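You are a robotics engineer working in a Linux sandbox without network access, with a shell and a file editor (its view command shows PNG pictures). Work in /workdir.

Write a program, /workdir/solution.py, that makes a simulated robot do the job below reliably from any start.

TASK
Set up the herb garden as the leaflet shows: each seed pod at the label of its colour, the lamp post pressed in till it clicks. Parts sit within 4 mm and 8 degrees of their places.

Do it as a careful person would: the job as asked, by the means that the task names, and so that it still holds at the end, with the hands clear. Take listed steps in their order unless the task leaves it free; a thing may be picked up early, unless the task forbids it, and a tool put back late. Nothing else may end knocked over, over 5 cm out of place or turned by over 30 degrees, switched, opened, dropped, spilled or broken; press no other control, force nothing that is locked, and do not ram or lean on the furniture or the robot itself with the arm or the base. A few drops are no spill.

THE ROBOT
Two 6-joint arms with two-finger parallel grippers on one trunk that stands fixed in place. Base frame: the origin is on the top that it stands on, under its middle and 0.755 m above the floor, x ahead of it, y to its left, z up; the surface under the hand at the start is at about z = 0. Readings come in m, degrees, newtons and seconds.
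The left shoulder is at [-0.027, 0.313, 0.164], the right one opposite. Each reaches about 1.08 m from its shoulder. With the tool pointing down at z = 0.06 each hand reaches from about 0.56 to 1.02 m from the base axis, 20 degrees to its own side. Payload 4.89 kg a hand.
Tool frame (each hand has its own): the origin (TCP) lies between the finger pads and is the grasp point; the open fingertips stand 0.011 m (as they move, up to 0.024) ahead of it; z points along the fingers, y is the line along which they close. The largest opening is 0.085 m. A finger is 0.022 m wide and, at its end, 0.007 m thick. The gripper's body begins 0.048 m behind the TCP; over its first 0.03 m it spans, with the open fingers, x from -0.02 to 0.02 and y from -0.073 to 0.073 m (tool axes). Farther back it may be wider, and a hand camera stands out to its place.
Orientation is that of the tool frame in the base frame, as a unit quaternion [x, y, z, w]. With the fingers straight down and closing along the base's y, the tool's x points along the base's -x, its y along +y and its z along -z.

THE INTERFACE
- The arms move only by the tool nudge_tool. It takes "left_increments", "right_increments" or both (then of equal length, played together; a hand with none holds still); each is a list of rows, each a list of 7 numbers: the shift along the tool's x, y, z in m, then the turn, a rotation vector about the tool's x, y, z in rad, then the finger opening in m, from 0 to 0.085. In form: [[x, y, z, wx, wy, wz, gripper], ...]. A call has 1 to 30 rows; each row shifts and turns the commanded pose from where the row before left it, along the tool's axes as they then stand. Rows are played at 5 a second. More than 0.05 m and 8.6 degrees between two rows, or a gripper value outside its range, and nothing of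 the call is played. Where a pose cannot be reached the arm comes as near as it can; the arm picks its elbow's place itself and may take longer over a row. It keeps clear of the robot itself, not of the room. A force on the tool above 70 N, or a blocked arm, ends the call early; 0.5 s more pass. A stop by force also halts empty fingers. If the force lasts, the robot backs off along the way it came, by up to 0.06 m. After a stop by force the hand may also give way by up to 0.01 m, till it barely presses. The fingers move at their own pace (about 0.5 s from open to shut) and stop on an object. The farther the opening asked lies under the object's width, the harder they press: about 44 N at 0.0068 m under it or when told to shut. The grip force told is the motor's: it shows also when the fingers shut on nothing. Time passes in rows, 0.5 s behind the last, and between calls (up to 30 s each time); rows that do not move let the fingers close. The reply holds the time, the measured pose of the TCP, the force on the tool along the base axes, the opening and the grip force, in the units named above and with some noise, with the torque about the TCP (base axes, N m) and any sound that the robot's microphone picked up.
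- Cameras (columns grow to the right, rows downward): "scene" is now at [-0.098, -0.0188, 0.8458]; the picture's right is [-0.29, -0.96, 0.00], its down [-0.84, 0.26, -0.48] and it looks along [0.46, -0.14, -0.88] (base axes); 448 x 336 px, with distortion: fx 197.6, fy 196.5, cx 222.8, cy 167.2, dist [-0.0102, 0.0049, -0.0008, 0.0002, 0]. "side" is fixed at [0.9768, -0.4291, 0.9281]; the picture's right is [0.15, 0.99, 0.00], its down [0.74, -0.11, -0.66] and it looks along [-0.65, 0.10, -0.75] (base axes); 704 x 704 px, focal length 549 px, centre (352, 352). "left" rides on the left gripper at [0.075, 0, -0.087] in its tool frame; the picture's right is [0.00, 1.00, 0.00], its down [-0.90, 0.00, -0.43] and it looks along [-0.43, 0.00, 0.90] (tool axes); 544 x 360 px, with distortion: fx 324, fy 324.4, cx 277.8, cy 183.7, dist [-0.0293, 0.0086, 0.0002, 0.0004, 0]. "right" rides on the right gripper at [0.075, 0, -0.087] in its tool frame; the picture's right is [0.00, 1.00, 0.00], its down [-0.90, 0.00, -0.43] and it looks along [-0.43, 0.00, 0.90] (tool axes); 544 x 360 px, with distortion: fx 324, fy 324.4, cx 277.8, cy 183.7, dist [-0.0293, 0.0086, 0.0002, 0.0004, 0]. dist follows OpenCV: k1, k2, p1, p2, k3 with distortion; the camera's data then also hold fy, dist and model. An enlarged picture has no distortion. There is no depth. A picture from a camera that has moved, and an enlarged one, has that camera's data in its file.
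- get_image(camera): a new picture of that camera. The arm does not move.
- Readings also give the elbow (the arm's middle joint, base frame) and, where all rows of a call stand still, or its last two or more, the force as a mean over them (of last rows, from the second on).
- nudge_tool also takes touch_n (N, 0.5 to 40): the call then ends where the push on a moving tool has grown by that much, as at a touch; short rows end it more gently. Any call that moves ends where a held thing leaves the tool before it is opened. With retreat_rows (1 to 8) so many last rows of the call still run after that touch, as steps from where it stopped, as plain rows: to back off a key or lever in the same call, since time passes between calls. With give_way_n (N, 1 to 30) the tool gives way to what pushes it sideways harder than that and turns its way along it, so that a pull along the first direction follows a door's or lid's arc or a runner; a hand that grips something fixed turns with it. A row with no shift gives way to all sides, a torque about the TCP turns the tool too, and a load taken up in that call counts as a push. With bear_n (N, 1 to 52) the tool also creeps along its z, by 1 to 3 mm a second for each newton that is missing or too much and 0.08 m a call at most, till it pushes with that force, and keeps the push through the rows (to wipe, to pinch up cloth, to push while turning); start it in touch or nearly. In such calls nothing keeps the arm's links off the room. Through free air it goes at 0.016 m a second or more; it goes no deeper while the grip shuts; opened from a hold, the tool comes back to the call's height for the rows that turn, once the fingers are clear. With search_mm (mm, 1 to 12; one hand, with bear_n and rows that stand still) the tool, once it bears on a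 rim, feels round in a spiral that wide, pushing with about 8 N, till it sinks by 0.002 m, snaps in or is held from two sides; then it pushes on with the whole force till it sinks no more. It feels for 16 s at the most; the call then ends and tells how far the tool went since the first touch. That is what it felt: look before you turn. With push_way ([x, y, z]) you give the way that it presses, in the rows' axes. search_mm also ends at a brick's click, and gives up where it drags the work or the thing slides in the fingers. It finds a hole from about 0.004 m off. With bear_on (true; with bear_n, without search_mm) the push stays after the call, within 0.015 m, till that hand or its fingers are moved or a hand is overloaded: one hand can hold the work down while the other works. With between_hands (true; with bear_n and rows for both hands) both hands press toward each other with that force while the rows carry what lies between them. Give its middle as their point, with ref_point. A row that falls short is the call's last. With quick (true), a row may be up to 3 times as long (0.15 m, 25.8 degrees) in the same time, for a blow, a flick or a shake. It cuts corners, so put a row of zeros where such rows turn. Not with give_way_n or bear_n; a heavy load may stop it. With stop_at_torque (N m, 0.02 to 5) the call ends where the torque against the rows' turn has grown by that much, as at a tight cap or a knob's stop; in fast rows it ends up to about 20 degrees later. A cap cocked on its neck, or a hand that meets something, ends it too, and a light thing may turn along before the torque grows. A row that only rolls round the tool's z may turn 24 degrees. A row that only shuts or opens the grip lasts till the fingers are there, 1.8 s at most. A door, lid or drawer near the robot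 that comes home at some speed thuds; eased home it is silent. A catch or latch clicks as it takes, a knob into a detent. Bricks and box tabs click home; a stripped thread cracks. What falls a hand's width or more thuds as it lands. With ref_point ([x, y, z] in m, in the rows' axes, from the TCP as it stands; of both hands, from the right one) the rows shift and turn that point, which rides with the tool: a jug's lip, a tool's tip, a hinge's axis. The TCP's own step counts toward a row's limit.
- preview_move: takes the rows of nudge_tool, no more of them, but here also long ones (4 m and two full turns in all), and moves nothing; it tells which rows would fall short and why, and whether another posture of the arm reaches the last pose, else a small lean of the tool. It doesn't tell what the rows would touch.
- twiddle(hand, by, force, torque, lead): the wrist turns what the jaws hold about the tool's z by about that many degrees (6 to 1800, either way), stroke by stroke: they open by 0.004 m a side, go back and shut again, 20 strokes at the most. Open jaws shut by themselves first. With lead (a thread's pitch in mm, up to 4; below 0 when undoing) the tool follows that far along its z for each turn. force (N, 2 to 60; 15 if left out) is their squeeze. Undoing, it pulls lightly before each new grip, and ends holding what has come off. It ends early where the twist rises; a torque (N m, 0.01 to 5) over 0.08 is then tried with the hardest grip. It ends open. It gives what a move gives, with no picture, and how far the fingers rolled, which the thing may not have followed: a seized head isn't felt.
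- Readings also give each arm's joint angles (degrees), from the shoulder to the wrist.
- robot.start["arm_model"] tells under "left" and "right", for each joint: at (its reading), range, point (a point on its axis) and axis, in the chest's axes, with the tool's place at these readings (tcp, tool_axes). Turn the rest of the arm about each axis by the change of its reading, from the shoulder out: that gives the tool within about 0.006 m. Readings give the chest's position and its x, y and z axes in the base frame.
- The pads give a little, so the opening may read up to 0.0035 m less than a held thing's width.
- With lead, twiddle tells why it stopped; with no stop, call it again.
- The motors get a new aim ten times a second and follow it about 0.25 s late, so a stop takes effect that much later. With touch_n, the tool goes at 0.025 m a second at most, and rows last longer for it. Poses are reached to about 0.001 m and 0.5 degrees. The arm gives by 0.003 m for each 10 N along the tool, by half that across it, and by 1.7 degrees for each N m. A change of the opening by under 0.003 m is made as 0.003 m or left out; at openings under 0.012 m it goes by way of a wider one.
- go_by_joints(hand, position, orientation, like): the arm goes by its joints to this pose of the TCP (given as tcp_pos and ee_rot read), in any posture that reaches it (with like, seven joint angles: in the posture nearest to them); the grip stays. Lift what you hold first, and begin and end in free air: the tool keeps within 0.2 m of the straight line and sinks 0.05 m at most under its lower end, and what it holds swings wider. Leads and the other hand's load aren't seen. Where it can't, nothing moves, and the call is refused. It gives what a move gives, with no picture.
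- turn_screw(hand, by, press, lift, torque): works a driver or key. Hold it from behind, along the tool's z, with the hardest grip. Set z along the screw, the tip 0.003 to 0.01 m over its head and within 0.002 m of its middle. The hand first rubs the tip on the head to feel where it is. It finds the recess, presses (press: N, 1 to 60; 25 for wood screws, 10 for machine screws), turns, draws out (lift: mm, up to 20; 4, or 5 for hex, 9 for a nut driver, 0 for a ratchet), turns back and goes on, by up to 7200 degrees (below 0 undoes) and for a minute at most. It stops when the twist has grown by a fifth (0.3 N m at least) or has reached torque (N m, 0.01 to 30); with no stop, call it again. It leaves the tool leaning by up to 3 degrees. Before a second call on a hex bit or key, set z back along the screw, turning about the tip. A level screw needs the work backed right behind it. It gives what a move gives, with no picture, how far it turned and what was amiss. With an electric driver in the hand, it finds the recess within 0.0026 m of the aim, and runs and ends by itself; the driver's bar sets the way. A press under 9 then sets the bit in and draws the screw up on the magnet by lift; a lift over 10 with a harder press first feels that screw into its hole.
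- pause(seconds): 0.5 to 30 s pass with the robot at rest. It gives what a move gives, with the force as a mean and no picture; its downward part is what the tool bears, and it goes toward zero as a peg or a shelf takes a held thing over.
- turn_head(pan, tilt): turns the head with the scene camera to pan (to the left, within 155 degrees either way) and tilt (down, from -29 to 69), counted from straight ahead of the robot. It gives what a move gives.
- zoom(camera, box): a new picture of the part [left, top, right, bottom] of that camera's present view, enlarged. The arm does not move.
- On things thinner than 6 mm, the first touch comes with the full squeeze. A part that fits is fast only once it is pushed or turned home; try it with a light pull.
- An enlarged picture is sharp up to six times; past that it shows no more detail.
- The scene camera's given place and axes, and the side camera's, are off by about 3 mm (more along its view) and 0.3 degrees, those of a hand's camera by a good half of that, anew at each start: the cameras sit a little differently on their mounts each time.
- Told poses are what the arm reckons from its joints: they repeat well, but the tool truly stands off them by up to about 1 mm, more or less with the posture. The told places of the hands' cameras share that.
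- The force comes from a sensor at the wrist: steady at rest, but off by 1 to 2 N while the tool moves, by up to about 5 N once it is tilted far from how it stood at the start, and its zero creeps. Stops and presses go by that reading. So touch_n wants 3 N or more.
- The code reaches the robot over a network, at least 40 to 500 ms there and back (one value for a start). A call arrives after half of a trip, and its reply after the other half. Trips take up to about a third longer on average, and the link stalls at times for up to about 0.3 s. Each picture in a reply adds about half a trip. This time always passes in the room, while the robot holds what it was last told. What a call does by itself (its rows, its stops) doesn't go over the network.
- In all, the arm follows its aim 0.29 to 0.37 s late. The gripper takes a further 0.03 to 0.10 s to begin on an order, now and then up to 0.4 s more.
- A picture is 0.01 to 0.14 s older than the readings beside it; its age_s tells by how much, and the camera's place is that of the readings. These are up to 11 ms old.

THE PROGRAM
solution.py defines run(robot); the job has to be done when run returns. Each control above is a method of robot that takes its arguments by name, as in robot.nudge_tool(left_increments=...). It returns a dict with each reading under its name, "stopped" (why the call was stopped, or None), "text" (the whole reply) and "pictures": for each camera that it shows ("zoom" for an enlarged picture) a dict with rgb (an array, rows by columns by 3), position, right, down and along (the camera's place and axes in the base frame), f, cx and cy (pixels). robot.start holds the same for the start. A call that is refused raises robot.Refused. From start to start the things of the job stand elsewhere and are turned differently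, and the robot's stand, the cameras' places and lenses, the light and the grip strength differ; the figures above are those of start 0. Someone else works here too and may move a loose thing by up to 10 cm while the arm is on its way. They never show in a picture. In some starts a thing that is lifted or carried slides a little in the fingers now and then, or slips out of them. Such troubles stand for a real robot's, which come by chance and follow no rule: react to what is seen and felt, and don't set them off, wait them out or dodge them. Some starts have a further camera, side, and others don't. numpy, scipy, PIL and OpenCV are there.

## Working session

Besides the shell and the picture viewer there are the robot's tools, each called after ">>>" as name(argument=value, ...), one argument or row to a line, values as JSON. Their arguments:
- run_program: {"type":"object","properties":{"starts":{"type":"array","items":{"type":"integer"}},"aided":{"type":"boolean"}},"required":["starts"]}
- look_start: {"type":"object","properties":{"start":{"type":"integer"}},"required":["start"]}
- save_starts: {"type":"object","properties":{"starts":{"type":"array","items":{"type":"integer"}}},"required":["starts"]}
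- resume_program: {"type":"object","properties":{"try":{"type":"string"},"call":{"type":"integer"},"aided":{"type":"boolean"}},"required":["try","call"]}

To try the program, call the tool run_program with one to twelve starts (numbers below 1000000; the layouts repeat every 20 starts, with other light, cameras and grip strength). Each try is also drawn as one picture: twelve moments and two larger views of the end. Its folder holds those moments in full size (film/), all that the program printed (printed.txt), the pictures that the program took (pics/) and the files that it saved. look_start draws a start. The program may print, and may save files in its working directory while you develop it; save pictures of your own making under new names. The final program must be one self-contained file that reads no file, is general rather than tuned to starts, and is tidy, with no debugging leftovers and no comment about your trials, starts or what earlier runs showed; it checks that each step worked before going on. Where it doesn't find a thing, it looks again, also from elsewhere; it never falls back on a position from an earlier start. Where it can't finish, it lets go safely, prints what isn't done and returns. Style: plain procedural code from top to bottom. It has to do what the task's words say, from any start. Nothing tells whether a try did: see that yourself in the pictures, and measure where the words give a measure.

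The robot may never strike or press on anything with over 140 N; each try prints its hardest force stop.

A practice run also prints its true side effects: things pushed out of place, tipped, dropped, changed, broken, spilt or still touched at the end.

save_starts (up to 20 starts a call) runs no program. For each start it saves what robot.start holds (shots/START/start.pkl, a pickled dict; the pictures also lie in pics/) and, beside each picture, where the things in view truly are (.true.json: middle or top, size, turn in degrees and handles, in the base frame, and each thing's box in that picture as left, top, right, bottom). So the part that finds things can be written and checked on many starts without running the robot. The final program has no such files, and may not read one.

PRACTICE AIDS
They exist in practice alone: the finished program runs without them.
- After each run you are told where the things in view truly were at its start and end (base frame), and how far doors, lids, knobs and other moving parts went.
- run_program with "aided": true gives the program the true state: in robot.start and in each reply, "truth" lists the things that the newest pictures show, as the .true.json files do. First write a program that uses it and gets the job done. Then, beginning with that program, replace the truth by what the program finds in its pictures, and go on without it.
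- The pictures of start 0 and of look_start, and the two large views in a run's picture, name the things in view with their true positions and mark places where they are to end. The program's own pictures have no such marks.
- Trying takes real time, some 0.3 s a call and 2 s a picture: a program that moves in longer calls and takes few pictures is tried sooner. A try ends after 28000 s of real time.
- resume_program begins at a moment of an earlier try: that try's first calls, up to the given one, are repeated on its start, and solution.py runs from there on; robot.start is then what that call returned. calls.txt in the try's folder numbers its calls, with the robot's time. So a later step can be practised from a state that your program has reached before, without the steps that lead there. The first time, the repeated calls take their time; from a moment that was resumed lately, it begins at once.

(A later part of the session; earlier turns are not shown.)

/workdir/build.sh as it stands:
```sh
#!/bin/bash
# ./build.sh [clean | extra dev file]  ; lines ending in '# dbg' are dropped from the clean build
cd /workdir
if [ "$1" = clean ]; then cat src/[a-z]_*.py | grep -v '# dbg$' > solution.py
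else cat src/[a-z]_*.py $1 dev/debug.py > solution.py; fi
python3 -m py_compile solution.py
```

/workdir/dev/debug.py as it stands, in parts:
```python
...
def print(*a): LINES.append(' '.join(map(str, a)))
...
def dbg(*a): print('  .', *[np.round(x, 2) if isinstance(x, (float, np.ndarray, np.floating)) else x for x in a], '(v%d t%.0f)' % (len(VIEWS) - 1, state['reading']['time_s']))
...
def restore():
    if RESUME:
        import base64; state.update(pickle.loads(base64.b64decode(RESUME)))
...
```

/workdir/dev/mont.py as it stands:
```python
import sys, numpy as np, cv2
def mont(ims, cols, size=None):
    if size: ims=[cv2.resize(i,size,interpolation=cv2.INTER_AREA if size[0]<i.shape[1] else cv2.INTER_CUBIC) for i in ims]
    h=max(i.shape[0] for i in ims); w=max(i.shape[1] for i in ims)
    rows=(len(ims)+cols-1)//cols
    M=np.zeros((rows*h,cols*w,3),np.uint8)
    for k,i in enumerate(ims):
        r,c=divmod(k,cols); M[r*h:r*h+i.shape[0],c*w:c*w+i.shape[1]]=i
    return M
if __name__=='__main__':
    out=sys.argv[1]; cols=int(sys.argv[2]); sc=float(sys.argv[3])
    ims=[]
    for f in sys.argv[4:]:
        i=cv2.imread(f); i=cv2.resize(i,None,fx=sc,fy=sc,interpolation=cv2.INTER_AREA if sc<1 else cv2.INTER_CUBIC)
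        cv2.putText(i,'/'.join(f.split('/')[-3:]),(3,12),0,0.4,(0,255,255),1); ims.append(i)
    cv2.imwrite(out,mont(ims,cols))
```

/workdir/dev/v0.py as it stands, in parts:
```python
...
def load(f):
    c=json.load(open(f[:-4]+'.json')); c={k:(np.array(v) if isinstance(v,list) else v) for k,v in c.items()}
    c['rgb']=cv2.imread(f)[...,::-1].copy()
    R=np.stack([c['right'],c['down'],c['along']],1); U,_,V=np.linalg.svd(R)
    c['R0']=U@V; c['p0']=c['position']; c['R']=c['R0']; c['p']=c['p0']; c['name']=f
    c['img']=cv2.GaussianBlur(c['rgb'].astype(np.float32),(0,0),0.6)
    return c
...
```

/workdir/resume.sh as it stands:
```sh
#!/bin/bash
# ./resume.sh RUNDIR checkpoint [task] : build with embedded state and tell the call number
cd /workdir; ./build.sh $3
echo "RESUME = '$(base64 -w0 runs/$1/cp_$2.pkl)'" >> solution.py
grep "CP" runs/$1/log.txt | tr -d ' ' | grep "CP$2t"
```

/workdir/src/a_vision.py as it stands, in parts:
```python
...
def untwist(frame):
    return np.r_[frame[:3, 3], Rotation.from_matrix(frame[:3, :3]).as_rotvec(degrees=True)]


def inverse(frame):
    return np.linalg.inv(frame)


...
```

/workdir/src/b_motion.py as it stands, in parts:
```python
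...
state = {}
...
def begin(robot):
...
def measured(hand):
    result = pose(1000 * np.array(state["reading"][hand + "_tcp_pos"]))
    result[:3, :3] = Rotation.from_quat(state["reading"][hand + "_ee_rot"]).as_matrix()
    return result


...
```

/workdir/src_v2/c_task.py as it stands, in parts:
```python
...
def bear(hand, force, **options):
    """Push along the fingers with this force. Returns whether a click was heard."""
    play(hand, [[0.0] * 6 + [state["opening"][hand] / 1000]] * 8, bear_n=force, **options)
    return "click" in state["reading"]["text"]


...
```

View /workdir/tmp/a.png

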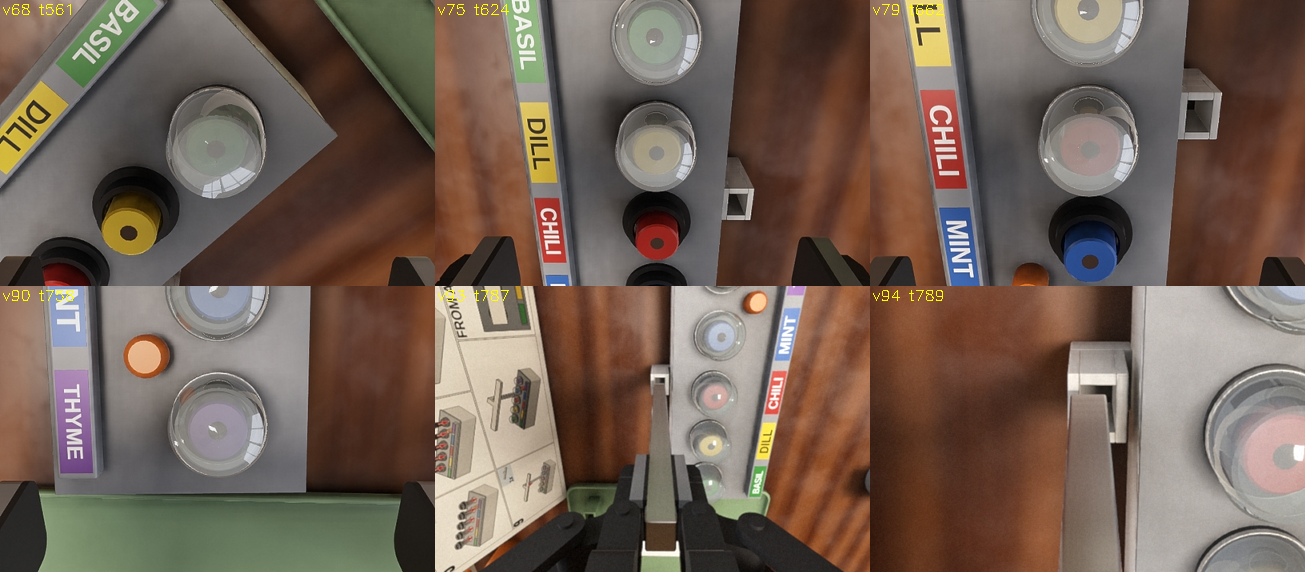

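```bash
cd /workdir && grep -n '' runs/016_start0/calls.txt | tail -14 | cut -c1-200; ls dev; cat dev/off.py
```

```text
444:444 781.7 s nudge_tool
445:445 786.9 s nudge_tool
446:446 787.1 s zoom
447:447 788.8 s nudge_tool
448:448 789.0 s zoom
449:449 790.7 s nudge_tool
450:450 792.1 s nudge_tool
451:451 793.9 s nudge_tool
452:452 796.3 s nudge_tool
453:453 798.0 s nudge_tool
454:454 800.5 s nudge_tool
455:455 802.8 s nudge_tool
456:456 805.2 s nudge_tool
457:457 807.6 s nudge_tool
debug.py
dims.py
e1.py
e_task.py
lib0.py
m1.py
m2.py
m3.py
m4.py
m5.py
mont.py
off.py
show.py
survey_task.py
t1.py
t10.py
t11.py
t12.py
t13.py
t14.py
t15.py
t16.py
t2.py
t3.py
t4.py
t5.py
t6.py
t7.py
t8.py
t9.py
v0.py
import sys,json,glob,time,pickle
import numpy as np, cv2
np.set_printoptions(precision=2,suppress=True,linewidth=170)
exec(''.join(open(f).read() for f in sorted(glob.glob('/workdir/src/[a-z]_*.py'))))
def dbg(*a): print('  .', *[np.round(x, 2) if isinstance(x, (float, np.ndarray, np.floating)) else x for x in a])
sys.path.insert(0,'/workdir/dev')
from mont import mont
NOM=np.eye(4); NOM[:3,3]=(75,0,-87); NOM[:3,:3]=np.c_[[0,1,0],[-0.902,0,-0.4319],[-0.4319,0,0.902]]; NOM[:3,:3]=Rotation.from_matrix(NOM[:3,:3]).as_matrix()
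def lv(f,mount=np.eye(4),w=85):
    c=json.load(open(f[:-4]+'.json')); rgb=cv2.imread(f)[...,::-1].copy()
    if 'dist' in c:
        K=np.array([[c['f'],0,c['cx']-.5],[0,c['fy'],c['cy']-.5],[0,0,1]]); K2=K.copy(); K2[1,1]=K[0,0]
        rgb=cv2.undistort(rgb,K,np.array(c['dist']),None,K2)
    c['rgb']=rgb
    v=make_view(c,mount,NOTHING); v['rgb']=rgb
    v['fingers']=solids_at(np.array([box(*b) for b in finger_boxes(w)]),v['told']@inverse(NOM)); return v
def overlay(v,items,sc=2,crop=None,size=None):
    im=cv2.resize(np.ascontiguousarray(v['rgb'][...,::-1]),None,fx=sc,fy=sc,interpolation=cv2.INTER_CUBIC); al=[]
    for it in items:
        kind,T=it[:2]; oth=it[3] if len(it)>3 else NOTHING
        P,n,o,f,s=nearest_edges(v,kind,T,0.6,oth); u=project(v,P); ok=f&(abs(o)<np.maximum(.8,.5*s)); al.append(u)
        for p,k in zip(u,ok): cv2.circle(im,tuple(np.round((p+.5)*sc-.5).astype(int)),1,(255,0,255) if k else (0,255,255),-1)
        if len(it)>2 and len(u) and not crop: cv2.putText(im,str(it[2]),tuple(np.round(u.mean(0)*sc).astype(int)),0,0.45,(255,255,0),1)
    if crop and len(np.vstack(al)):
        u=np.vstack(al); lo=np.maximum(u.min(0)*sc-crop,0).astype(int); hi=(u.max(0)*sc+crop).astype(int); im=im[lo[1]:hi[1],lo[0]:hi[0]].copy()
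    if size: s=size/max(im.shape[:2]); im=cv2.resize(im,None,fx=s,fy=s,interpolation=cv2.INTER_AREA)
    if crop and len(items[0])>2: cv2.putText(im,str(items[0][2]),(2,12),0,0.42,(255,255,0),1)
    return im
def load_run(d):
    """views and fits of a run"""
    d=glob.glob('/workdir/runs/'+d+'*')[-1] if not d.startswith('/') else d
    V,L=pickle.load(open(d+'/log.pkl','rb')); fs=sorted(glob.glob(d+'/pics/*zoom.png'))
    def view(i):
        v=lv(fs[i+len(fs)-len(V)],V[i]['mount']); v['fingers']=V[i]['fingers']; v['reading']=V[i]['reading']; v['file']=fs[i+len(fs)-len(V)]; return v
    return view,V,L
import os
if os.path.exists('/workdir/tmp/a.png'): os.remove('/workdir/tmp/a.png')
state.update(placed={})
```

```bash
cd /workdir && cat > dev/x1.py <<'EOF'


def run(robot):
    begin(robot); restore()
    hand = "left"; state["aim"][hand] = measured(hand); state["opening"][hand] = 0
    def side():
        robot.zoom(camera="side", box=[380, 330, 640, 590])
    side()
    for f in (10, 15, 19, 22, 25):
        bear(hand, f, bear_on=True)
        r = state["reading"]
        dbg('press', f, np.array(r['left_tcp_pos']) * 1000, r['left_wrist_force'], r['left_moment'], untwist(inverse(state['more']['goal']) @ measured(hand) @ state['more']['held']))
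        side()
EOF
./resume.sh 016_start0 overpost dev/x1.py; python3 - <<'EOF'
import json,numpy as np
c=json.load(open('/workdir/start0/pics/000_side.json'))
for p in ([.334,-.156,.08],[.336,-.0,.08],[.336,-.31,.08]):
    d=np.array(p)-c['position']; print(c['cx']+c['f']*d@c['right']/(d@c['along']), c['cy']+c['f']*d@c['down']/(d@c['along']))
EOF
```

```text
CPoverpostt=788.8
440.43581403756696 379.7656491506107
516.6685960212089 371.44551887775674
363.54672476488344 389.7981722015264
```

```bash
cd /workdir && sed -i 's/box=\[380, 330, 640, 590\]/box=[340, 280, 540, 480]/' dev/x1.py && ./resume.sh 016_start0 overpost dev/x1.py
```

```text
CPoverpostt=788.8
```

>>> resume_program(
  try="runs/016_start0",
  call=453,
)

```text
start 0: the program ran to its end; ended at 813 s after 12 calls; force stops 0; side effects: garden post is still touched; picture: runs/017_start0/film.png
truly, at the start (base frame, m): herb garden tank middle [0.334, -0.156, 0.038], turned -88.0 degrees; water circulator middle [0.25, 0.067, 0.025], turned 0.0 degrees; planting deck middle [0.375, 0.231, 0.019], turned -180.0 degrees; water gauge middle [0.315, 0.067, 0.039], turned -90.0 degrees; net basket middle [0.247, -0.38, 0.03], turned -90.0 degrees; sprouting dome middle [0.247, -0.55, 0.024], turned -90.0 degrees; net basket middle [0.311, -0.38, 0.03], turned -90.0 degrees; sprouting dome middle [0.311, -0.55, 0.024], turned -90.0 degrees; net basket middle [0.375, -0.38, 0.03], turned -90.0 degrees; sprouting dome middle [0.375, -0.55, 0.024], turned -90.0 degrees; net basket middle [0.439, -0.38, 0.03], turned -90.0 degrees; sprouting dome middle [0.439, -0.55, 0.024], turned -90.0 degrees; net basket middle [0.503, -0.38, 0.03], turned -90.0 degrees; sprouting dome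 middle [0.503, -0.55, 0.024], turned -90.0 degrees; green seed pod middle [0.439, -0.465, 0.034], turned -90.0 degrees; yellow seed pod middle [0.247, -0.465, 0.034], turned -90.0 degrees
truly, at the end (base frame, m): herb garden tank middle [0.334, -0.157, 0.038], turned -88.0 degrees; water circulator middle [0.307, -0.062, 0.027], turned -88.0 degrees; planting deck middle [0.322, -0.157, 0.082], turned -88.0 degrees; water gauge middle [0.311, -0.241, 0.064], turned -95.0 degrees; net basket middle [0.343, -0.269, 0.071], turned -106.0 degrees; sprouting dome middle [0.343, -0.269, 0.102], turned -179.0 degrees; net basket middle [0.342, -0.211, 0.071], turned -61.0 degrees; sprouting dome middle [0.34, -0.155, 0.102], turned -178.0 degrees; net basket middle [0.34, -0.156, 0.071], turned -115.0 degrees; sprouting dome middle [0.342, -0.212, 0.102], turned -103.0 degrees; net basket middle [0.338, -0.1, 0.071], turned -133.0 degrees; sprouting dome middle [0.338, -0.1, 0.102], turned -175.0 degrees; net basket middle [0.336, -0.044, 0.071], turned -90.0 degrees; sprouting dome middle [0.336, -0.044, 0.102], turned -133.0 degrees; green seed pod middle [0.335, -0.044, 0.079], turned -91.0 degrees; yellow seed pod middle [0.338, -0.1, 0.079], turned -92.0 degrees
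  . press 25 [ 395.9 -154.8  189.7] [-3.4, 3.9, 26.1] [0.27, 0.19, 0.01] [-0.93  0.26  0.3 | cpu 1 views 0
```

```bash
cd /workdir && cat runs/017_start0/log.txt; ls runs/017_start0/pics | tail -12; python3 dev/mont.py tmp/a.png 3 0.6 $(ls runs/017_start0/pics/*zoom.png | tail -6); grep -o 'sprouting dome middle [^;]*' /dev/null
```

```text
  . press 10 [ 396.2 -154.9  190.6] [-0.6, 1.3, 9.2] [0.11, 0.1, 0.0] [-0.56  0.44  1.28  0.21  0.04  0.22] (v-1 t802)
  . press 15 [ 396.3 -155.3  190.4] [-0.6, 2.0, 14.0] [0.13, 0.13, 0.02] [-0.96 -0.13  1.08  0.05  0.04  0.22] (v-1 t805)
    [left t=807] [ 395.9 -154.9  189.7] [-2.3, 3.0, 19.7] heard: snap
  . press 19 [ 395.9 -154.9  189.7] [-2.3, 3.0, 19.7] [0.24, 0.17, -0.02] [-0.8   0.02  0.38 -0.03  0.13  0.22] (v-1 t807)
  . press 22 [ 395.9 -154.8  189.7] [-2.7, 3.3, 21.7] [0.24, 0.18, 0.0] [-0.7   0.02  0.38 -0.03  0.13  0.22] (v-1 t810)
  . press 25 [ 395.9 -154.8  189.7] [-3.4, 3.9, 26.1] [0.27, 0.19, 0.01] [-0.93  0.26  0.38  0.05  0.21  0.22] (v-1 t813)
505_zoom.json
505_zoom.png
507_zoom.json
507_zoom.png
509_zoom.json
509_zoom.png
512_zoom.json
512_zoom.png
514_zoom.json
514_zoom.png
516_zoom.json
516_zoom.png
```

View /workdir/tmp/a.png

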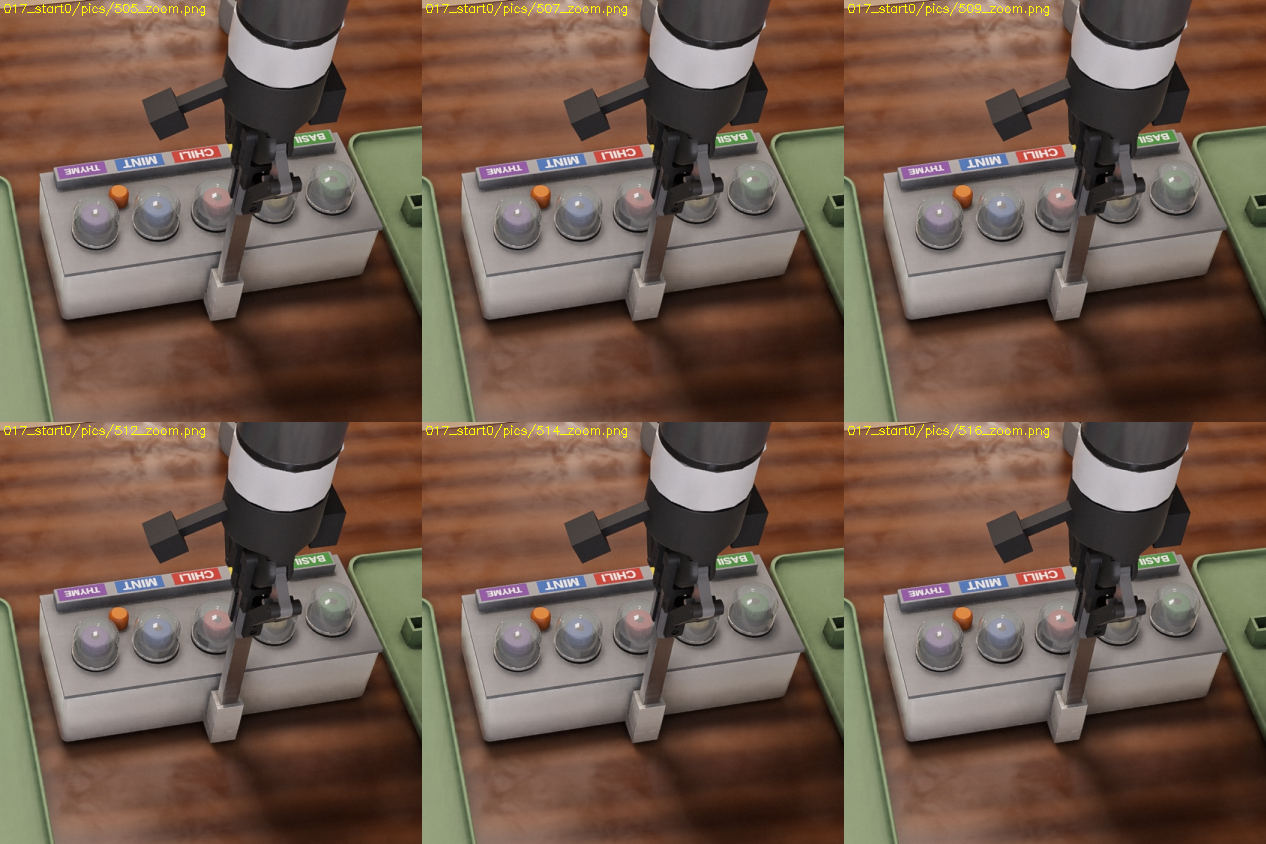

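```bash
cd /workdir && cat > dev/x1.py <<'EOF'


def run(robot):
    begin(robot); restore()
    hand = "left"; state["aim"][hand] = measured(hand); state["opening"][hand] = 0
    def side():
        r = robot.zoom(camera="side", box=[340, 280, 540, 480])
        t = r.get('truth')
        print('t', state['reading']['time_s'], len(t))
        for e in t:
            m = e.get('middle') or e.get('top')
            if m[1] > -0.125 or 'post' in e['name'] or 'tank' in e['name']: print('   ', {k: v for k, v in e.items() if k not in ('box',)})
    side()
    robot.pause(seconds=3); side()
    bear(hand, 15); side()
    bear(hand, 25); side()
EOF
./resume.sh 016_start0 overpost dev/x1.py
```

```text
CPoverpostt=788.8
```

>>> resume_program(
  try="runs/016_start0",
  call=453,
  aided=true,
)

```text
start 0: the program crashed; ended at 800 s after 2 calls; force stops 0; side effects: garden post is still touched; picture: runs/018_start0/film.png
truly, at the start (base frame, m): herb garden tank middle [0.334, -0.156, 0.038], turned -88.0 degrees; water circulator middle [0.25, 0.067, 0.025], turned 0.0 degrees; planting deck middle [0.375, 0.231, 0.019], turned -180.0 degrees; water gauge middle [0.315, 0.067, 0.039], turned -90.0 degrees; net basket middle [0.247, -0.38, 0.03], turned -90.0 degrees; sprouting dome middle [0.247, -0.55, 0.024], turned -90.0 degrees; net basket middle [0.311, -0.38, 0.03], turned -90.0 degrees; sprouting dome middle [0.311, -0.55, 0.024], turned -90.0 degrees; net basket middle [0.375, -0.38, 0.03], turned -90.0 degrees; sprouting dome middle [0.375, -0.55, 0.024], turned -90.0 degrees; net basket middle [0.439, -0.38, 0.03], turned -90.0 degrees; sprouting dome middle [0.439, -0.55, 0.024], turned -90.0 degrees; net basket middle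 [0.503, -0.38, 0.03], turned -90.0 degrees; sprouting dome middle [0.503, -0.55, 0.024], turned -90.0 degrees; green seed pod middle [0.439, -0.465, 0.034], turned -90.0 degrees; yellow seed pod middle [0.247, -0.465, 0.034], turned -90.0 degrees
truly, at the end (base frame, m): herb garden tank middle [0.334, -0.157, 0.038], turned -88.0 degrees; planting deck middle [0.322, -0.157, 0.082], turned -88.0 degrees; water gauge middle [0.311, -0.241, 0.064], turned -95.0 degrees; net basket middle [0.343, -0.269, 0.071], turned -106.0 degrees; sprouting dome middle [0.343, -0.269, 0.102], turned -179.0 degrees; net basket middle [0.342, -0.211, 0.071], turned -61.0 degrees; sprouting dome middle [0.34, -0.155, 0.102], turned -178.0 degrees; net basket middle [0.34, -0.156, 0.071], turned -115.0 degrees; sprouting dome middle [0.342, -0.212, 0.102], turned -103.0 degrees; net basket middle [0.338, -0.1, 0.071], turned -133.0 degrees; sprouting dome middle [0.338, -0.1, 0.102], turned -175.0 degrees; net basket middle [0.336, -0.044, 0.071], turned -90.0 degrees; sprouting dome middle [0.336, -0.044, 0.102], turned -133.0 degrees; green seed pod middle [0.335, -0.044, 0.079], turned -91.0 degrees; yellow seed pod middle [0.338, -0.1, 0.079], turned -92.0 degrees; red seed pod middle [0.34, -0.156, 0.079], turned -76.0 degrees
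t 799.2 16 | cpu 0 views 0
Traceback (most recent call last):
  File "solution.py", line 1302, in run
    try: _run(robot)
         ~~~~^^^^^^^
  File "solution.py", line 1267, in run
    side()
    ~~~~^^
  File "solution.py", line 1266, in side
    if m[1] > -0.125 or 'post' in e['name'] or 'tank' in e['name']: print('   ', {k: v for k, v in e.items() if k not in ('box',)})
       ~^^^
TypeError: 'NoneType' object is not subscriptable
```

```bash
cd /workdir && head -c 900 shots/0/pics/000_side.true.json; cat > dev/x1.py <<'EOF'


def run(robot):
    begin(robot); restore()
    hand = "left"; state["aim"][hand] = measured(hand); state["opening"][hand] = 0
    def side():
        r = robot.zoom(camera="side", box=[340, 280, 540, 480])
        t = r.get('truth')
        print('t', state['reading']['time_s'], len(t))
        for e in t: print('   ', str({k: v for k, v in e.items() if k not in ('box',)})[:200])
    bear(hand, 15); bear(hand, 25); side()
EOF
./resume.sh 016_start0 overpost dev/x1.py; sed -n '453,456p' runs/016_start0/calls.txt; ls runs/016_start0 runs/016_start0/film
```

```text
{"time_s": 0.0, "things": [{"name": "herb garden tank", "centre": [0.334, -0.156, 0.038], "size": [0.3, 0.144, 0.076], "yaw": -88.0, "tilt": 0, "foot_top_z": [0.0, 0.076], "box": [359, 347, 520, 432]}, {"name": "water circulator", "centre": [0.25, 0.067, 0.025], "size": [0.04, 0.03, 0.038], "yaw": 0.0, "tilt": 0, "foot_top_z": [0.006, 0.044], "box": [515, 344, 537, 367]}, {"name": "planting deck", "centre": [0.375, 0.231, 0.019], "size": [0.3, 0.12, 0.026], "yaw": -180.0, "tilt": 0, "foot_top_z": [0.006, 0.032], "box": [567, 337, 689, 460]}, {"name": "water gauge", "centre": [0.315, 0.067, 0.039], "size": [0.019, 0.018, 0.065], "yaw": -90.0, "tilt": 0, "foot_top_z": [0.006, 0.071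], "box": [535, 360, 548, 378]}, {"name": "net basket", "centre": [0.247, -0.38, 0.03], "size": [0.043, 0.041, 0.047], "yaw": -90.0, "tilt": 0, "foot_top_z": [0.006, 0.053], "box": [313, 361, 333, 386]}, {"name":CPoverpostt=788.8
453 798.0 s nudge_tool
454 800.5 s nudge_tool
455 802.8 s nudge_tool
456 805.2 s nudge_tool
runs/016_start0:
calls.txt
cp_basket1.pkl
cp_basket2.pkl
cp_basket3.pkl
cp_basket4.pkl
cp_basket5.pkl
cp_circulator.pkl
cp_deck.pkl
cp_dome1.pkl
cp_dome2.pkl
cp_dome3.pkl
cp_dome4.pkl
cp_dome5.pkl
cp_gauge.pkl
cp_overpost.pkl
cp_pod1.pkl
cp_pod2.pkl
cp_pod3.pkl
cp_pod4.pkl
cp_pod5.pkl
film
film.png
log.pkl
log.txt
pics
printed.txt
solution.py

runs/016_start0/film:
00_0s.png
01_27s.png
02_72s.png
03_102s.png
04_154s.png
05_195s.png
06_278s.png
07_344s.png
08_474s.png
09_587s.png
10_765s.png
11_808s.png
```

>>> resume_program(
  try="runs/016_start0",
  call=453,
  aided=true,
)

```text
start 0: the program ran to its end; ended at 804 s after 4 calls; force stops 0; side effects: garden post is still touched; picture: runs/019_start0/film.png
truly, at the start (base frame, m): herb garden tank middle [0.334, -0.156, 0.038], turned -88.0 degrees; water circulator middle [0.25, 0.067, 0.025], turned 0.0 degrees; planting deck middle [0.375, 0.231, 0.019], turned -180.0 degrees; water gauge middle [0.315, 0.067, 0.039], turned -90.0 degrees; net basket middle [0.247, -0.38, 0.03], turned -90.0 degrees; sprouting dome middle [0.247, -0.55, 0.024], turned -90.0 degrees; net basket middle [0.311, -0.38, 0.03], turned -90.0 degrees; sprouting dome middle [0.311, -0.55, 0.024], turned -90.0 degrees; net basket middle [0.375, -0.38, 0.03], turned -90.0 degrees; sprouting dome middle [0.375, -0.55, 0.024], turned -90.0 degrees; net basket middle [0.439, -0.38,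 0.03], turned -90.0 degrees; sprouting dome middle [0.439, -0.55, 0.024], turned -90.0 degrees; net basket middle [0.503, -0.38, 0.03], turned -90.0 degrees; sprouting dome middle [0.503, -0.55, 0.024], turned -90.0 degrees; green seed pod middle [0.439, -0.465, 0.034], turned -90.0 degrees; yellow seed pod middle [0.247, -0.465, 0.034], turned -90.0 degrees
truly, at the end (base frame, m): herb garden tank middle [0.334, -0.157, 0.038], turned -88.0 degrees; planting deck middle [0.322, -0.157, 0.082], turned -88.0 degrees; water gauge middle [0.311, -0.241, 0.064], turned -95.0 degrees; net basket middle [0.343, -0.269, 0.071], turned -106.0 degrees; sprouting dome middle [0.343, -0.269, 0.102], turned -179.0 degrees; net basket middle [0.342, -0.211, 0.071], turned -61.0 degrees; sprouting dome middle [0.34, -0.155, 0.102], turned -178.0 degrees; net basket middle [0.34, -0.156, 0.071], turned -115.0 degrees; sprouting dome middle [0.342, -0.212, 0.102], turned -103.0 degrees; net basket middle [0.338, -0.1, 0.071], turned -133.0 degrees; sprouting dome middle [0.338, -0.1, 0.102], turned -175.0 degrees; net basket middle [0.336, -0.044, 0.071], turned -90.0 degrees; sprouting dome middle [0.336, -0.044, 0.102], turned -133.0 degrees; green seed pod middle [0.335, -0.044, 0.079], turned -91.0 degrees; yellow seed pod middle [0.338, -0.1, 0.079], turned -92.0 degrees; red seed pod middle [0.341, -0.156, 0.079], turned -76.0 degrees
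    {'name': 'red seed pod', 'centre': [0.341, -0.156, 0.079], 'size': [0.025, 0.024, 0.05 | cpu 0 views 0
```

```bash
cd /workdir && cat runs/019_start0/log.txt | cut -c1-190; cat runs/019_start0/calls.txt | tail -6
```

```text
    [left t=804] [ 395.8 -154.4  189.5] [-2.5, 4.2, 23.7] heard: snap
t 804.0 16
    {'name': 'herb garden tank', 'centre': [0.334, -0.157, 0.038], 'size': [0.3, 0.144, 0.076], 'yaw': -88.0, 'tilt': 0, 'foot_top_z': [0.0, 0.076]}
    {'name': 'planting deck', 'centre': [0.322, -0.157, 0.082], 'size': [0.3, 0.12, 0.026], 'yaw': -88.0, 'tilt': 0, 'foot_top_z': [0.069, 0.095]}
    {'name': 'water gauge', 'centre': [0.311, -0.241, 0.064], 'size': [0.019, 0.018, 0.065], 'yaw': -95.0, 'tilt': 0, 'foot_top_z': [0.031, 0.096]}
    {'name': 'net basket', 'centre': [0.343, -0.269, 0.071], 'size': [0.043, 0.041, 0.047], 'yaw': -106.0, 'tilt': 0, 'foot_top_z': [0.047, 0.094]}
    {'name': 'sprouting dome', 'centre': [0.343, -0.269, 0.102], 'size': [0.042, 0.042, 0.036], 'yaw': -179.0, 'tilt': 0, 'foot_top_z': [0.084, 0.12]}
    {'name': 'net basket', 'centre': [0.342, -0.211, 0.071], 'size': [0.043, 0.041, 0.047], 'yaw': -61.0, 'tilt': 0, 'foot_top_z': [0.047, 0.094]}
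    {'name': 'sprouting dome', 'centre': [0.34, -0.155, 0.102], 'size': [0.042, 0.042, 0.036], 'yaw': -178.0, 'tilt': 0, 'foot_top_z': [0.084, 0.12]}
    {'name': 'net basket', 'centre': [0.34, -0.156, 0.071], 'size': [0.043, 0.041, 0.047], 'yaw': -115.0, 'tilt': 0, 'foot_top_z': [0.047, 0.094]}
    {'name': 'sprouting dome', 'centre': [0.342, -0.212, 0.102], 'size': [0.042, 0.042, 0.036], 'yaw': -103.0, 'tilt': 0, 'foot_top_z': [0.084, 0.12]}
    {'name': 'net basket', 'centre': [0.338, -0.1, 0.071], 'size': [0.043, 0.041, 0.047], 'yaw': -133.0, 'tilt': 0, 'foot_top_z': [0.047, 0.094]}
    {'name': 'sprouting dome', 'centre': [0.338, -0.1, 0.102], 'size': [0.042, 0.042, 0.036], 'yaw': -175.0, 'tilt': 0, 'foot_top_z': [0.084, 0.12]}
    {'name': 'net basket', 'centre': [0.336, -0.044, 0.071], 'size': [0.043, 0.041, 0.047], 'yaw': -90.0, 'tilt': 0, 'foot_top_z': [0.047, 0.094]}
    {'name': 'sprouting dome', 'centre': [0.336, -0.044, 0.102], 'size': [0.042, 0.042, 0.036], 'yaw': -133.0, 'tilt': 0, 'foot_top_z': [0.084, 0.12]}
    {'name': 'green seed pod', 'centre': [0.335, -0.044, 0.079], 'size': [0.025, 0.024, 0.056], 'yaw': -91.0, 'tilt': 0, 'foot_top_z': [0.051, 0.107]}
    {'name': 'yellow seed pod', 'centre': [0.338, -0.1, 0.079], 'size': [0.025, 0.024, 0.056], 'yaw': -92.0, 'tilt': 0, 'foot_top_z': [0.051, 0.107]}
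    {'name': 'red seed pod', 'centre': [0.341, -0.156, 0.079], 'size': [0.025, 0.024, 0.056], 'yaw': -76.0, 'tilt': 0, 'foot_top_z': [0.051, 0.107]}
452 796.3 s nudge_tool
453 798.0 s nudge_tool
454 799.2 s pause
455 801.6 s nudge_tool
456 804.0 s nudge_tool
457 804.2 s zoom
```

```bash
cd /workdir && for s in 3 9 10; do echo == $s; sed -n '/^dome 1/,/^post/p' runs/016_start$s/log.txt | grep -v 'garden\|CP\|at 19\|at -3' | cut -c1-200; done
```

```text
== 3
dome 1
  . seen dom(312,-548)0.66 dom(247,-548)0.64 dom(503,-549)0.54 dom(440,-549)0.54 dom(376,-549)0.50 (v64 t546)
  . plan dome at [ 503.46 -549.06    5.52] cost -10.35 tilts 0.01 0.02 turns 33.09 -82.2 (v64 t546)
  . hover dome [ 504.32 -549.32    6.3 ] moved [ 0.85 -0.26  0.79 -0.01  0.01 -0.  ] 0.86 (v65 t550)
  . grip 42.0 20.5 [-0.34 -0.08 -0.77 -0.12 -0.13 -0.35] [-0.2, 0.5, -0.1] (v65 t556)
  . way [ 40.  40.  90.  90. 115. 115.] (v65 t556)
  . in hand [ 0.2   0.64 -0.07 -0.02  0.    0.01] 0.95 0.95 (v66 t566)
  .   at 4 [ 0.26 -0.27  3.6  -0.09  0.12 -0.17] [-0.2, -0.1, 0.3] (v66 t574)
    [right t=576] [333.3 -30.7 110.1] [-0.1, -0.2, 1.0] stopped in row 7 (right hand): TOUCH
  . check [-0.07  0.42  0.11 -0.   -0.01  0.  ] 0.88 (v67 t581)
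dome 2
  . seen dom(312,-548)0.64 dom(247,-548)0.64 dom(376,-549)0.53 dom(440,-549)0.47 (v68 t586)
  . plan dome at [ 439.54 -549.48    5.65] cost -9.97 tilts 0.01 0.02 turns 38.34 -121.17 (v68 t586)
  . hover dome [ 440.47 -549.1     6.16] moved [ 0.93  0.39  0.51  0.   -0.01  0.01] 0.8 (v69 t591)
  . grip 42.0 20.3 [-0.26 -0.3  -0.19  0.   -0.22 -0.11] [0.3, 0.2, 0.8] (v69 t597)
  . way [ 48.55  48.55  98.55  98.55 123.55 123.55] (v69 t597)
    [right t=601] [ 465.9 -328.1   74.1] [0.3, -0.3, -0.2] stopped in row 15 (right hand): the held thing left the tool; the commanded pose is now the measured one
  . LOST (v69 t601)
  . seen dom(247,-548)0.75 dom(312,-548)0.65 (v70 t606)
  . plan dome at [ 311.74 -548.42    5.76] cost -10.0 tilts 0.01 0.02 turns 55.32 -121.17 (v70 t606)
  . hover dome [ 312.23 -549.39    6.54] moved [ 0.5  -0.97  0.78 -0.   -0.   -0.  ] 0.82 (v71 t610)
  . grip 42.0 20.8 [-0.53 -0.62 -0.75 -0.11  0.03 -0.  ] [-0.2, -0.2, 0.5] (v71 t617)
  . way [ 73.55  73.55  98.55  98.55 123.55 123.55] (v71 t617)
  . in hand [ 0.66  0.84 -0.01  0.04  0.02  0.01] 0.9 0.9 (v72 t627)
  .   at 4 [ 0.86 -0.04  3.96 -0.21  0.07  0.29] [-0.5, 0.1, 0.0] (v72 t634)
    [right t=636] [334.2 -88.3 110.1] [0.1, 0.1, 0.7] stopped in row 6 (right hand): TOUCH
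  . check [-0.28  0.29  0.2   0.   -0.02  0.  ] 0.91 (v73 t641)
dome 3
  . seen dom(247,-548)0.67 dom(471,-385)0.58 dom(376,-544)0.46 (v74 t647)
  . plan dome at [ 470.81 -384.94    6.21] cost -9.96 tilts 0.01 0.02 turns -60.91 -113.81 (v74 t647)
  . hover dome [ 470.5  -386.08    6.23] moved [-0.31 -1.14  0.01  0.01  0.01 -0.  ] 0.78 (v75 t652)
  . grip 42.0 20.4 [-0.35  0.5   0.32 -0.16 -0.05  0.2 ] [0.2, 0.4, 0.1] (v75 t658)
  . way [ 48.55  48.55  73.55  73.55  98.55  98.55 123.55 123.55] (v75 t658)
  . in hand [-0.27  0.65 -0.14  0.03  0.08  0.  ] 0.91 0.9 (v76 t666)
  .   at 4 [-0.64  0.46  3.67  0.07  0.2   0.09] [-0.1, -0.1, 0.4] (v76 t674)
    [right t=676] [ 335.6 -142.3  108.9] [-0.4, 0.1, 1.1] stopped in row 6 (right hand): TOUCH
  . check [ 0.19  0.75  0.14 -0.02 -0.    0.  ] 0.86 (v77 t680)
dome 4
  . seen dom(247,-548)0.61 dom(376,-549)0.46 (v78 t686)
  . plan dome at [ 375.52 -549.3     5.87] cost -9.29 tilts 0.0 0.02 turns -29.59 -105.19 (v78 t686)
  . hover dome [ 376.11 -549.7     6.19] moved [ 0.59 -0.39  0.31  0.01  0.01 -0.  ] 0.81 (v79 t691)
  . grip 40.4 17.4 [-0.83 -0.06  0.31  0.23  0.09 -0.12] [-0.1, 0.0, 0.6] (v79 t698)
  . way [ 48.55  48.55  98.55  98.55 123.55 123.55] (v79 t698)
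  . in hand [ 0.24  0.91 -0.02  0.03  0.11  0.01] 0.83 0.84 (v80 t706)
    [right t=713] [ 337.8 -199.1  118. ] [-0.3, 0.4, -0.5] stopped in row 4 (right hand): TOUCH
  .   at 4 [ 0.8   0.01  8.94 -0.02 -0.15 -0.11] [-0.3, 0.4, -0.5] (v80 t713)
  . way [123.57 123.57] (v80 t713)
  . in hand [-0.08 -0.62 -0.25 -0.08 -0.6  -0.01] 0.64 0.74 (v81 t715)
  .   at 4 [-0.25  0.04  4.09 -0.13  0.15 -0.11] [0.2, 0.1, 0.4] (v81 t722)
    [right t=724] [ 337.8 -199.   109.2] [0.1, 0.2, 1.4] stopped in row 6 (right hand): TOUCH
  . check [ 0.34  0.39  0.12 -0.02  0.    0.  ] 0.83 (v82 t729)
dome 5
  . seen dom(248,-548)0.58 (v83 t734)
  . plan dome at [ 247.52 -547.91    5.7 ] cost -8.64 tilts 10.0 10.0 turns -3.66 -86.07 (v83 t734)
  . hover dome [ 248.36 -550.07    6.09] moved [ 0.83 -2.16  0.39 -0.01  0.01 -0.01] 0.85 (v84 t740)
  . grip 40.4 17.5 [-0.67  0.01  0.56  0.19  0.13 -0.02] [-0.8, -0.3, 0.1] (v84 t746)
  . way [ 48.54  48.54  98.54  98.54 123.54 123.54] (v84 t746)
  . in hand [-0.44  0.93  0.02  0.04  0.05  0.03] 0.84 0.83 (v85 t753)
  .   at 4 [-0.28 -0.25  3.9  -0.13  0.1  -0.06] [-0.1, -0.3, -0.6] (v85 t760)
    [right t=762] [ 338.8 -256.5  110.5] [-0.1, -0.3, 0.1] stopped in row 6 (right hand): TOUCH
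  . check [-0.34  0.3   0.17 -0.01 -0.01  0.  ] 0.84 (v86 t768)
post
== 9
dome 1
  . seen dom(248,-550)0.75 dom(313,-551)0.60 dom(376,-550)0.57 dom(440,-551)0.56 dom(505,-550)0.49 (v71 t594)
  . plan dome at [ 504.75 -549.83    5.62] cost -10.72 tilts 0.01 0.04 turns 33.09 -17.14 (v71 t594)
  . hover dome [ 503.59 -549.82    6.32] moved [-1.15  0.01  0.7   0.02 -0.02  0.01] 0.84 (v72 t598)
  . grip 42.0 18.8 [-0.08 -0.07 -0.07  0.16 -0.28  0.01] [-0.4, 0.4, 0.5] (v72 t605)
  . way [ 40.08  40.08  65.08  65.08  90.08  90.08 115.08 115.08] (v72 t605)
  . in hand [-0.31 -0.12 -0.18  0.03 -0.02 -0.  ] 0.9 0.88 (v73 t614)
  .   at 4 [ 0.42 -0.04  4.04  0.03 -0.16  0.08] [-0.1, -0.1, -0.6] (v73 t622)
    [right t=624] [ 467.6 -114.3  109.2] [0.1, -0.4, 0.3] stopped in row 6 (right hand): TOUCH
  . check [ 0.1   0.    0.11 -0.01 -0.01 -0.  ] 0.85 (v74 t629)
dome 2
  . seen dom(313,-550)0.73 dom(249,-550)0.71 dom(440,-551)0.57 dom(377,-551)0.56 (v75 t633)
  . plan dome at [ 440.22 -550.81    6.02] cost -10.72 tilts 0.02 0.04 turns 38.44 -19.0 (v75 t633)
  . hover dome [ 439.73 -550.1     6.39] moved [-0.49  0.71  0.37 -0.   -0.01  0.  ] 0.85 (v76 t638)
  . grip 42.0 19.1 [ 0.21 -0.23  0.23  0.13  0.24 -0.21] [0.3, -0.7, 0.7] (v76 t644)
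  . way [ 48.63  48.63  73.63  73.63  98.63  98.63 123.63 123.63] (v76 t644)
  . in hand [-0.45 -0.13 -0.26 -0.02 -0.    0.  ] 0.82 0.79 (v77 t654)
  .   at 4 [ 0.29 -0.67  4.06  0.05 -0.32  0.03] [0.0, 0.2, 0.1] (v77 t661)
    [right t=663] [ 411.2 -120.1  108.9] [-0.2, -0.3, 0.3] stopped in row 6 (right hand): TOUCH
  . check [-0.07 -0.6   0.18 -0.   -0.03  0.01] 0.9 (v78 t668)
dome 3
  . seen dom(248,-550)0.63 dom(377,-550)0.62 dom(313,-551)0.54 (v79 t672)
  . plan dome at [ 376.51 -550.14    6.13] cost -10.72 tilts 0.02 0.04 turns 45.41 -21.69 (v79 t672)
  . hover dome [ 375.98 -550.07    6.4 ] moved [-0.53  0.06  0.26 -0.02 -0.01 -0.01] 0.8 (v80 t677)
  . grip 42.0 18.2 [-0.06 -0.64 -0.26  0.09  0.37  0.33] [-0.3, 0.0, 0.7] (v80 t683)
  . way [ 48.59  48.59  73.59  73.59  98.59  98.59 123.59 123.59] (v80 t683)
  . in hand [-0.61  0.03 -0.41  0.01 -0.26  0.  ] 0.77 0.78 (v81 t692)
  .   at 4 [-0.24  0.54  4.23  0.13  0.09  0.26] [0.1, 0.0, -0.2] (v81 t700)
    [right t=702] [ 355.2 -123.1  108.8] [-0.4, -0.1, 1.1] stopped in row 6 (right hand): TOUCH
  . check [-0.73  0.43  0.18 -0.   -0.03  0.01] 0.84 (v82 t706)
dome 4
  . seen dom(248,-550)0.67 dom(313,-550)0.64 (v83 t711)
  . plan dome at [ 312.86 -550.28    5.84] cost -9.99 tilts 0.01 0.04 turns 55.37 -25.03 (v83 t711)
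  . hover dome [ 311.82 -550.23    6.32] moved [-1.04  0.05  0.48 -0.02 -0.02 -0.01] 0.82 (v84 t716)
  . grip 42.0 18.7 [-0.36 -0.57  0.53  0.43 -0.18  0.09] [0.1, 0.2, 1.0] (v84 t722)
  . way [ 48.56  48.56  73.56  73.56  98.56  98.56 123.56 123.56] (v84 t722)
  . in hand [-0.11  0.02  0.06  0.07 -0.07  0.  ] 0.91 0.95 (v85 t732)
  .   at 4 [ 0.56  0.1   3.7   0.04  0.16 -0.02] [0.0, 0.5, 0.2] (v85 t739)
    [right t=741] [ 300.8 -128.5  109.4] [0.7, 0.2, 0.5] stopped in row 5 (right hand): TOUCH
  . check [ 0.15 -0.53  0.18 -0.01 -0.02  0.  ] 0.85 (v86 t746)
dome 5
  . seen dom(248,-550)0.68 (v87 t751)
  . plan dome at [ 248.46 -550.25    5.83] cost -8.87 tilts 9.98 9.97 turns 59.49 -25.97 (v87 t751)
  . hover dome [ 247.91 -550.16    6.13] moved [-0.54  0.08  0.29 -0.   -0.02 -0.01] 0.9 (v88 t755)
  . grip 42.0 18.9 [ 0.5  -0.15  0.37  0.11  0.05  0.12] [0.0, 0.0, 0.3] (v88 t762)
  . way [ 48.53  48.53  73.53  73.53  98.53  98.53 123.53 123.53] (v88 t762)
  . in hand [ 0.21 -0.01 -0.13 -0.    0.01 -0.  ] 0.97 0.96 (v89 t771)
  .   at 4 [-0.15  0.33  3.52 -0.13 -0.35  0.18] [-0.1, 0.3, 0.6] (v89 t779)
    [right t=781] [ 245.6 -132.   110.6] [-0.6, 0.1, 0.1] stopped in row 6 (right hand): TOUCH
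  . check [ 0.1   0.59  0.26  0.02 -0.01  0.01] 0.83 (v90 t786)
post
== 10
dome 1
  . seen dom(312,-549)0.63 dom(248,-549)0.61 dom(376,-549)0.53 dom(504,-549)0.52 dom(440,-549)0.51 (v66 t504)
  . plan dome at [ 503.91 -549.15    5.72] cost -10.69 tilts 0.01 0.01 turns 33.09 -28.8 (v66 t504)
  . hover dome [ 502.75 -549.66    6.25] moved [-1.16 -0.51  0.53  0.01 -0.02  0.  ] 0.82 (v67 t507)
  . grip 42.0 22.4 [ 0.26 -0.53  0.32  0.14  0.17 -0.34] [0.7, 0.1, 0.0] (v67 t513)
  . way [ 39.99  39.99  64.99  64.99  89.99  89.99 114.99 114.99] (v67 t513)
  . in hand [ 0.08 -0.08  0.01 -0.04 -0.   -0.  ] 0.77 0.78 (v68 t522)
    [right t=528] [ 408.3 -100.6  119. ] [0.5, -0.1, -0.6] stopped in row 4 (right hand): TOUCH
  .   at 4 [ 1.04  0.02  9.92  0.18 -0.17  0.08] [0.5, -0.1, -0.6] (v68 t528)
  . way [114.99 114.99] (v68 t528)
  . in hand [-0.31 -0.2  -0.01 -0.05  0.08  0.  ] 0.55 SLID [-0.97  0.11  0.31  0.22  5.71 -0.  ] 0.71 (v69 t529)
  .   at 4 [-0.13  0.53  3.75 -0.05  0.14  0.1 ] [0.5, 0.4, -0.6] (v69 t536)
    [right t=538] [ 405.4 -100.   109.1] [1.2, 0.2, 0.4] stopped in row 7 (right hand): TOUCH
  . check [-0.48  0.32  0.07  0.01 -0.02  0.  ] 0.84 (v70 t542)
dome 2
  . seen dom(247,-549)0.71 dom(312,-550)0.57 dom(376,-550)0.46 dom(439,-550)0.46 (v71 t546)
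  . plan dome at [ 438.64 -550.21    6.02] cost -10.46 tilts 0.02 0.01 turns 38.54 1.46 (v71 t546)
  . hover dome [ 438.67 -549.91    6.29] moved [0.02 0.3  0.26 0.03 0.01 0.  ] 0.76 (v72 t550)
  . grip 42.0 22.1 [-0.89  0.21  0.02  0.04  0.09 -0.11] [0.1, -0.1, -0.2] (v72 t556)
  . way [ 48.55  48.55  73.55  73.55  98.55  98.55 123.55 123.55] (v72 t556)
    [right t=558] [ 465.8 -383.5   73.9] [0.6, -0.4, -0.6] stopped in row 12 (right hand): the held thing left the tool; the commanded pose is now the measured one
  . LOST (v72 t558)
  . seen dom(247,-548)0.65 dom(312,-549)0.59 dom(466,-443)0.52 (v73 t562)
  . plan dome at [ 465.57 -443.22    6.18] cost -10.47 tilts 0.02 0.01 turns 37.56 1.46 (v73 t562)
  . hover dome [ 463.61 -445.17    6.35] moved [-1.96 -1.95  0.18  0.01  0.01  0.01] 0.77 (v74 t566)
  . grip 42.0 22.3 [-0.47 -0.29  0.43 -0.11  0.12 -0.16] [0.4, -0.2, -0.3] (v74 t572)
  . way [ 73.55  73.55  98.55  98.55 123.55 123.55] (v74 t572)
  . in hand [ 0.01 -0.04 -0.01 -0.03 -0.07 -0.  ] 0.82 0.83 (v75 t580)
  .   at 4 [-0.2   0.14  3.64  0.21 -0.09  0.18] [0.5, 0.0, 0.0] (v75 t586)
    [right t=588] [ 357.8 -126.8  108.9] [0.7, 0.0, 0.5] stopped in row 7 (right hand): TOUCH
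  . check [ 0.23  0.33  0.12  0.01 -0.01  0.  ] 0.84 (v76 t592)
dome 3
  . seen dom(311,-549)0.61 dom(247,-549)0.60 dom(375,-550)0.46 (v77 t596)
  . plan dome at [ 374.98 -549.84    5.8 ] cost -10.42 tilts 0.01 0.01 turns 45.59 1.55 (v77 t596)
  . hover dome [ 374.88 -549.64    6.13] moved [-0.1   0.2   0.33 -0.01 -0.   -0.  ] 0.76 (v78 t600)
  . grip 42.0 22.1 [-0.56 -0.06 -0.09  0.23 -0.11 -0.12] [0.7, 0.1, -0.3] (v78 t606)
  . way [ 48.55  48.55  73.55  73.55  98.55  98.55 123.55 123.55] (v78 t606)
  . in hand [ 0.02 -0.12 -0.03 -0.03 -0.05 -0.  ] 0.85 0.84 (v79 t615)
    [right t=621] [ 307.5 -152.4  118.8] [0.5, 0.0, -1.3] stopped in row 5 (right hand): TOUCH
  .   at 4 [-0.48 -0.13  9.34  0.16 -0.39 -0.27] [0.5, 0.0, -1.3] (v79 t621)
  . way [123.55 123.55] (v79 t621)
  . in hand [ 0.57  0.1   0.19  0.03 -0.14  0.  ] 0.62 SLID [ 0.53  0.09  0.2   0.19 -3.01  0.  ] 0.86 (v80 t623)
  .   at 4 [ 0.48 -0.58  3.78  0.08 -0.01 -0.01] [0.7, 0.0, -0.5] (v80 t629)
    [right t=631] [ 309.3 -151.8  109.4] [0.6, 0.3, 0.3] stopped in row 7 (right hand): TOUCH
  . check [ 0.65 -0.2   0.18  0.   -0.02  0.  ] 0.89 (v81 t636)
dome 4
  . seen dom(248,-549)0.61 dom(312,-549)0.52 (v82 t640)
  . plan dome at [ 311.69 -548.99    5.65] cost -9.8 tilts 0.01 0.01 turns 55.46 1.89 (v82 t640)
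  . hover dome [ 310.8  -549.92    5.98] moved [-0.89 -0.93  0.33  0.01 -0.02 -0.01] 0.79 (v83 t643)
  . grip 42.0 22.2 [-0.52  0.03  0.4  -0.09  0.04 -0.12] [0.2, 0.4, 0.0] (v83 t649)
  . way [ 48.56  48.56  73.56  73.56  98.56  98.56 123.56 123.56] (v83 t649)
  . in hand [ 0.24 -0.03 -0.11 -0.02 -0.04 -0.  ] 0.86 0.87 (v84 t658)
  .   at 4 [ 0.66 -0.24  4.61 -0.21 -0.17 -0.04] [0.7, 0.2, -0.4] (v84 t664)
    [right t=666] [ 258.9 -177.4  108.7] [0.8, -0.1, 0.4] stopped in row 6 (right hand): TOUCH
  . check [ 0.85  0.    0.15 -0.01 -0.04  0.  ] 0.88 (v85 t670)
dome 5
  . seen dom(248,-549)0.59 (v86 t674)
  . plan dome at [ 247.66 -548.79    5.63] cost -8.68 tilts 9.99 10.0 turns 73.33 1.94 (v86 t674)
  . hover dome [ 246.89 -550.13    6.18] moved [-0.77 -1.35  0.55  0.01 -0.01 -0.  ] 0.88 (v87 t678)
  . grip 40.3 19.0 [ 0.03  0.15  0.19  0.23 -0.22  0.03] [0.2, -0.1, -0.3] (v87 t684)
  . way [ 48.56  48.56  73.56  73.56  98.56  98.56 123.56 123.56] (v87 t684)
  . in hand [ 0.1  -0.   -0.03 -0.01 -0.18 -0.01] 0.77 0.76 (v88 t693)
  .   at 4 [ 0.31  0.31  3.55  0.33 -0.09  0.12] [0.4, -0.5, -0.1] (v88 t699)
    [right t=701] [ 210.2 -202.3  110.8] [0.5, 0.1, 0.4] stopped in row 6 (right hand): TOUCH
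  . check [ 0.61  0.33  0.22  0.01 -0.   -0.  ] 0.74 (v89 t705)
post
```

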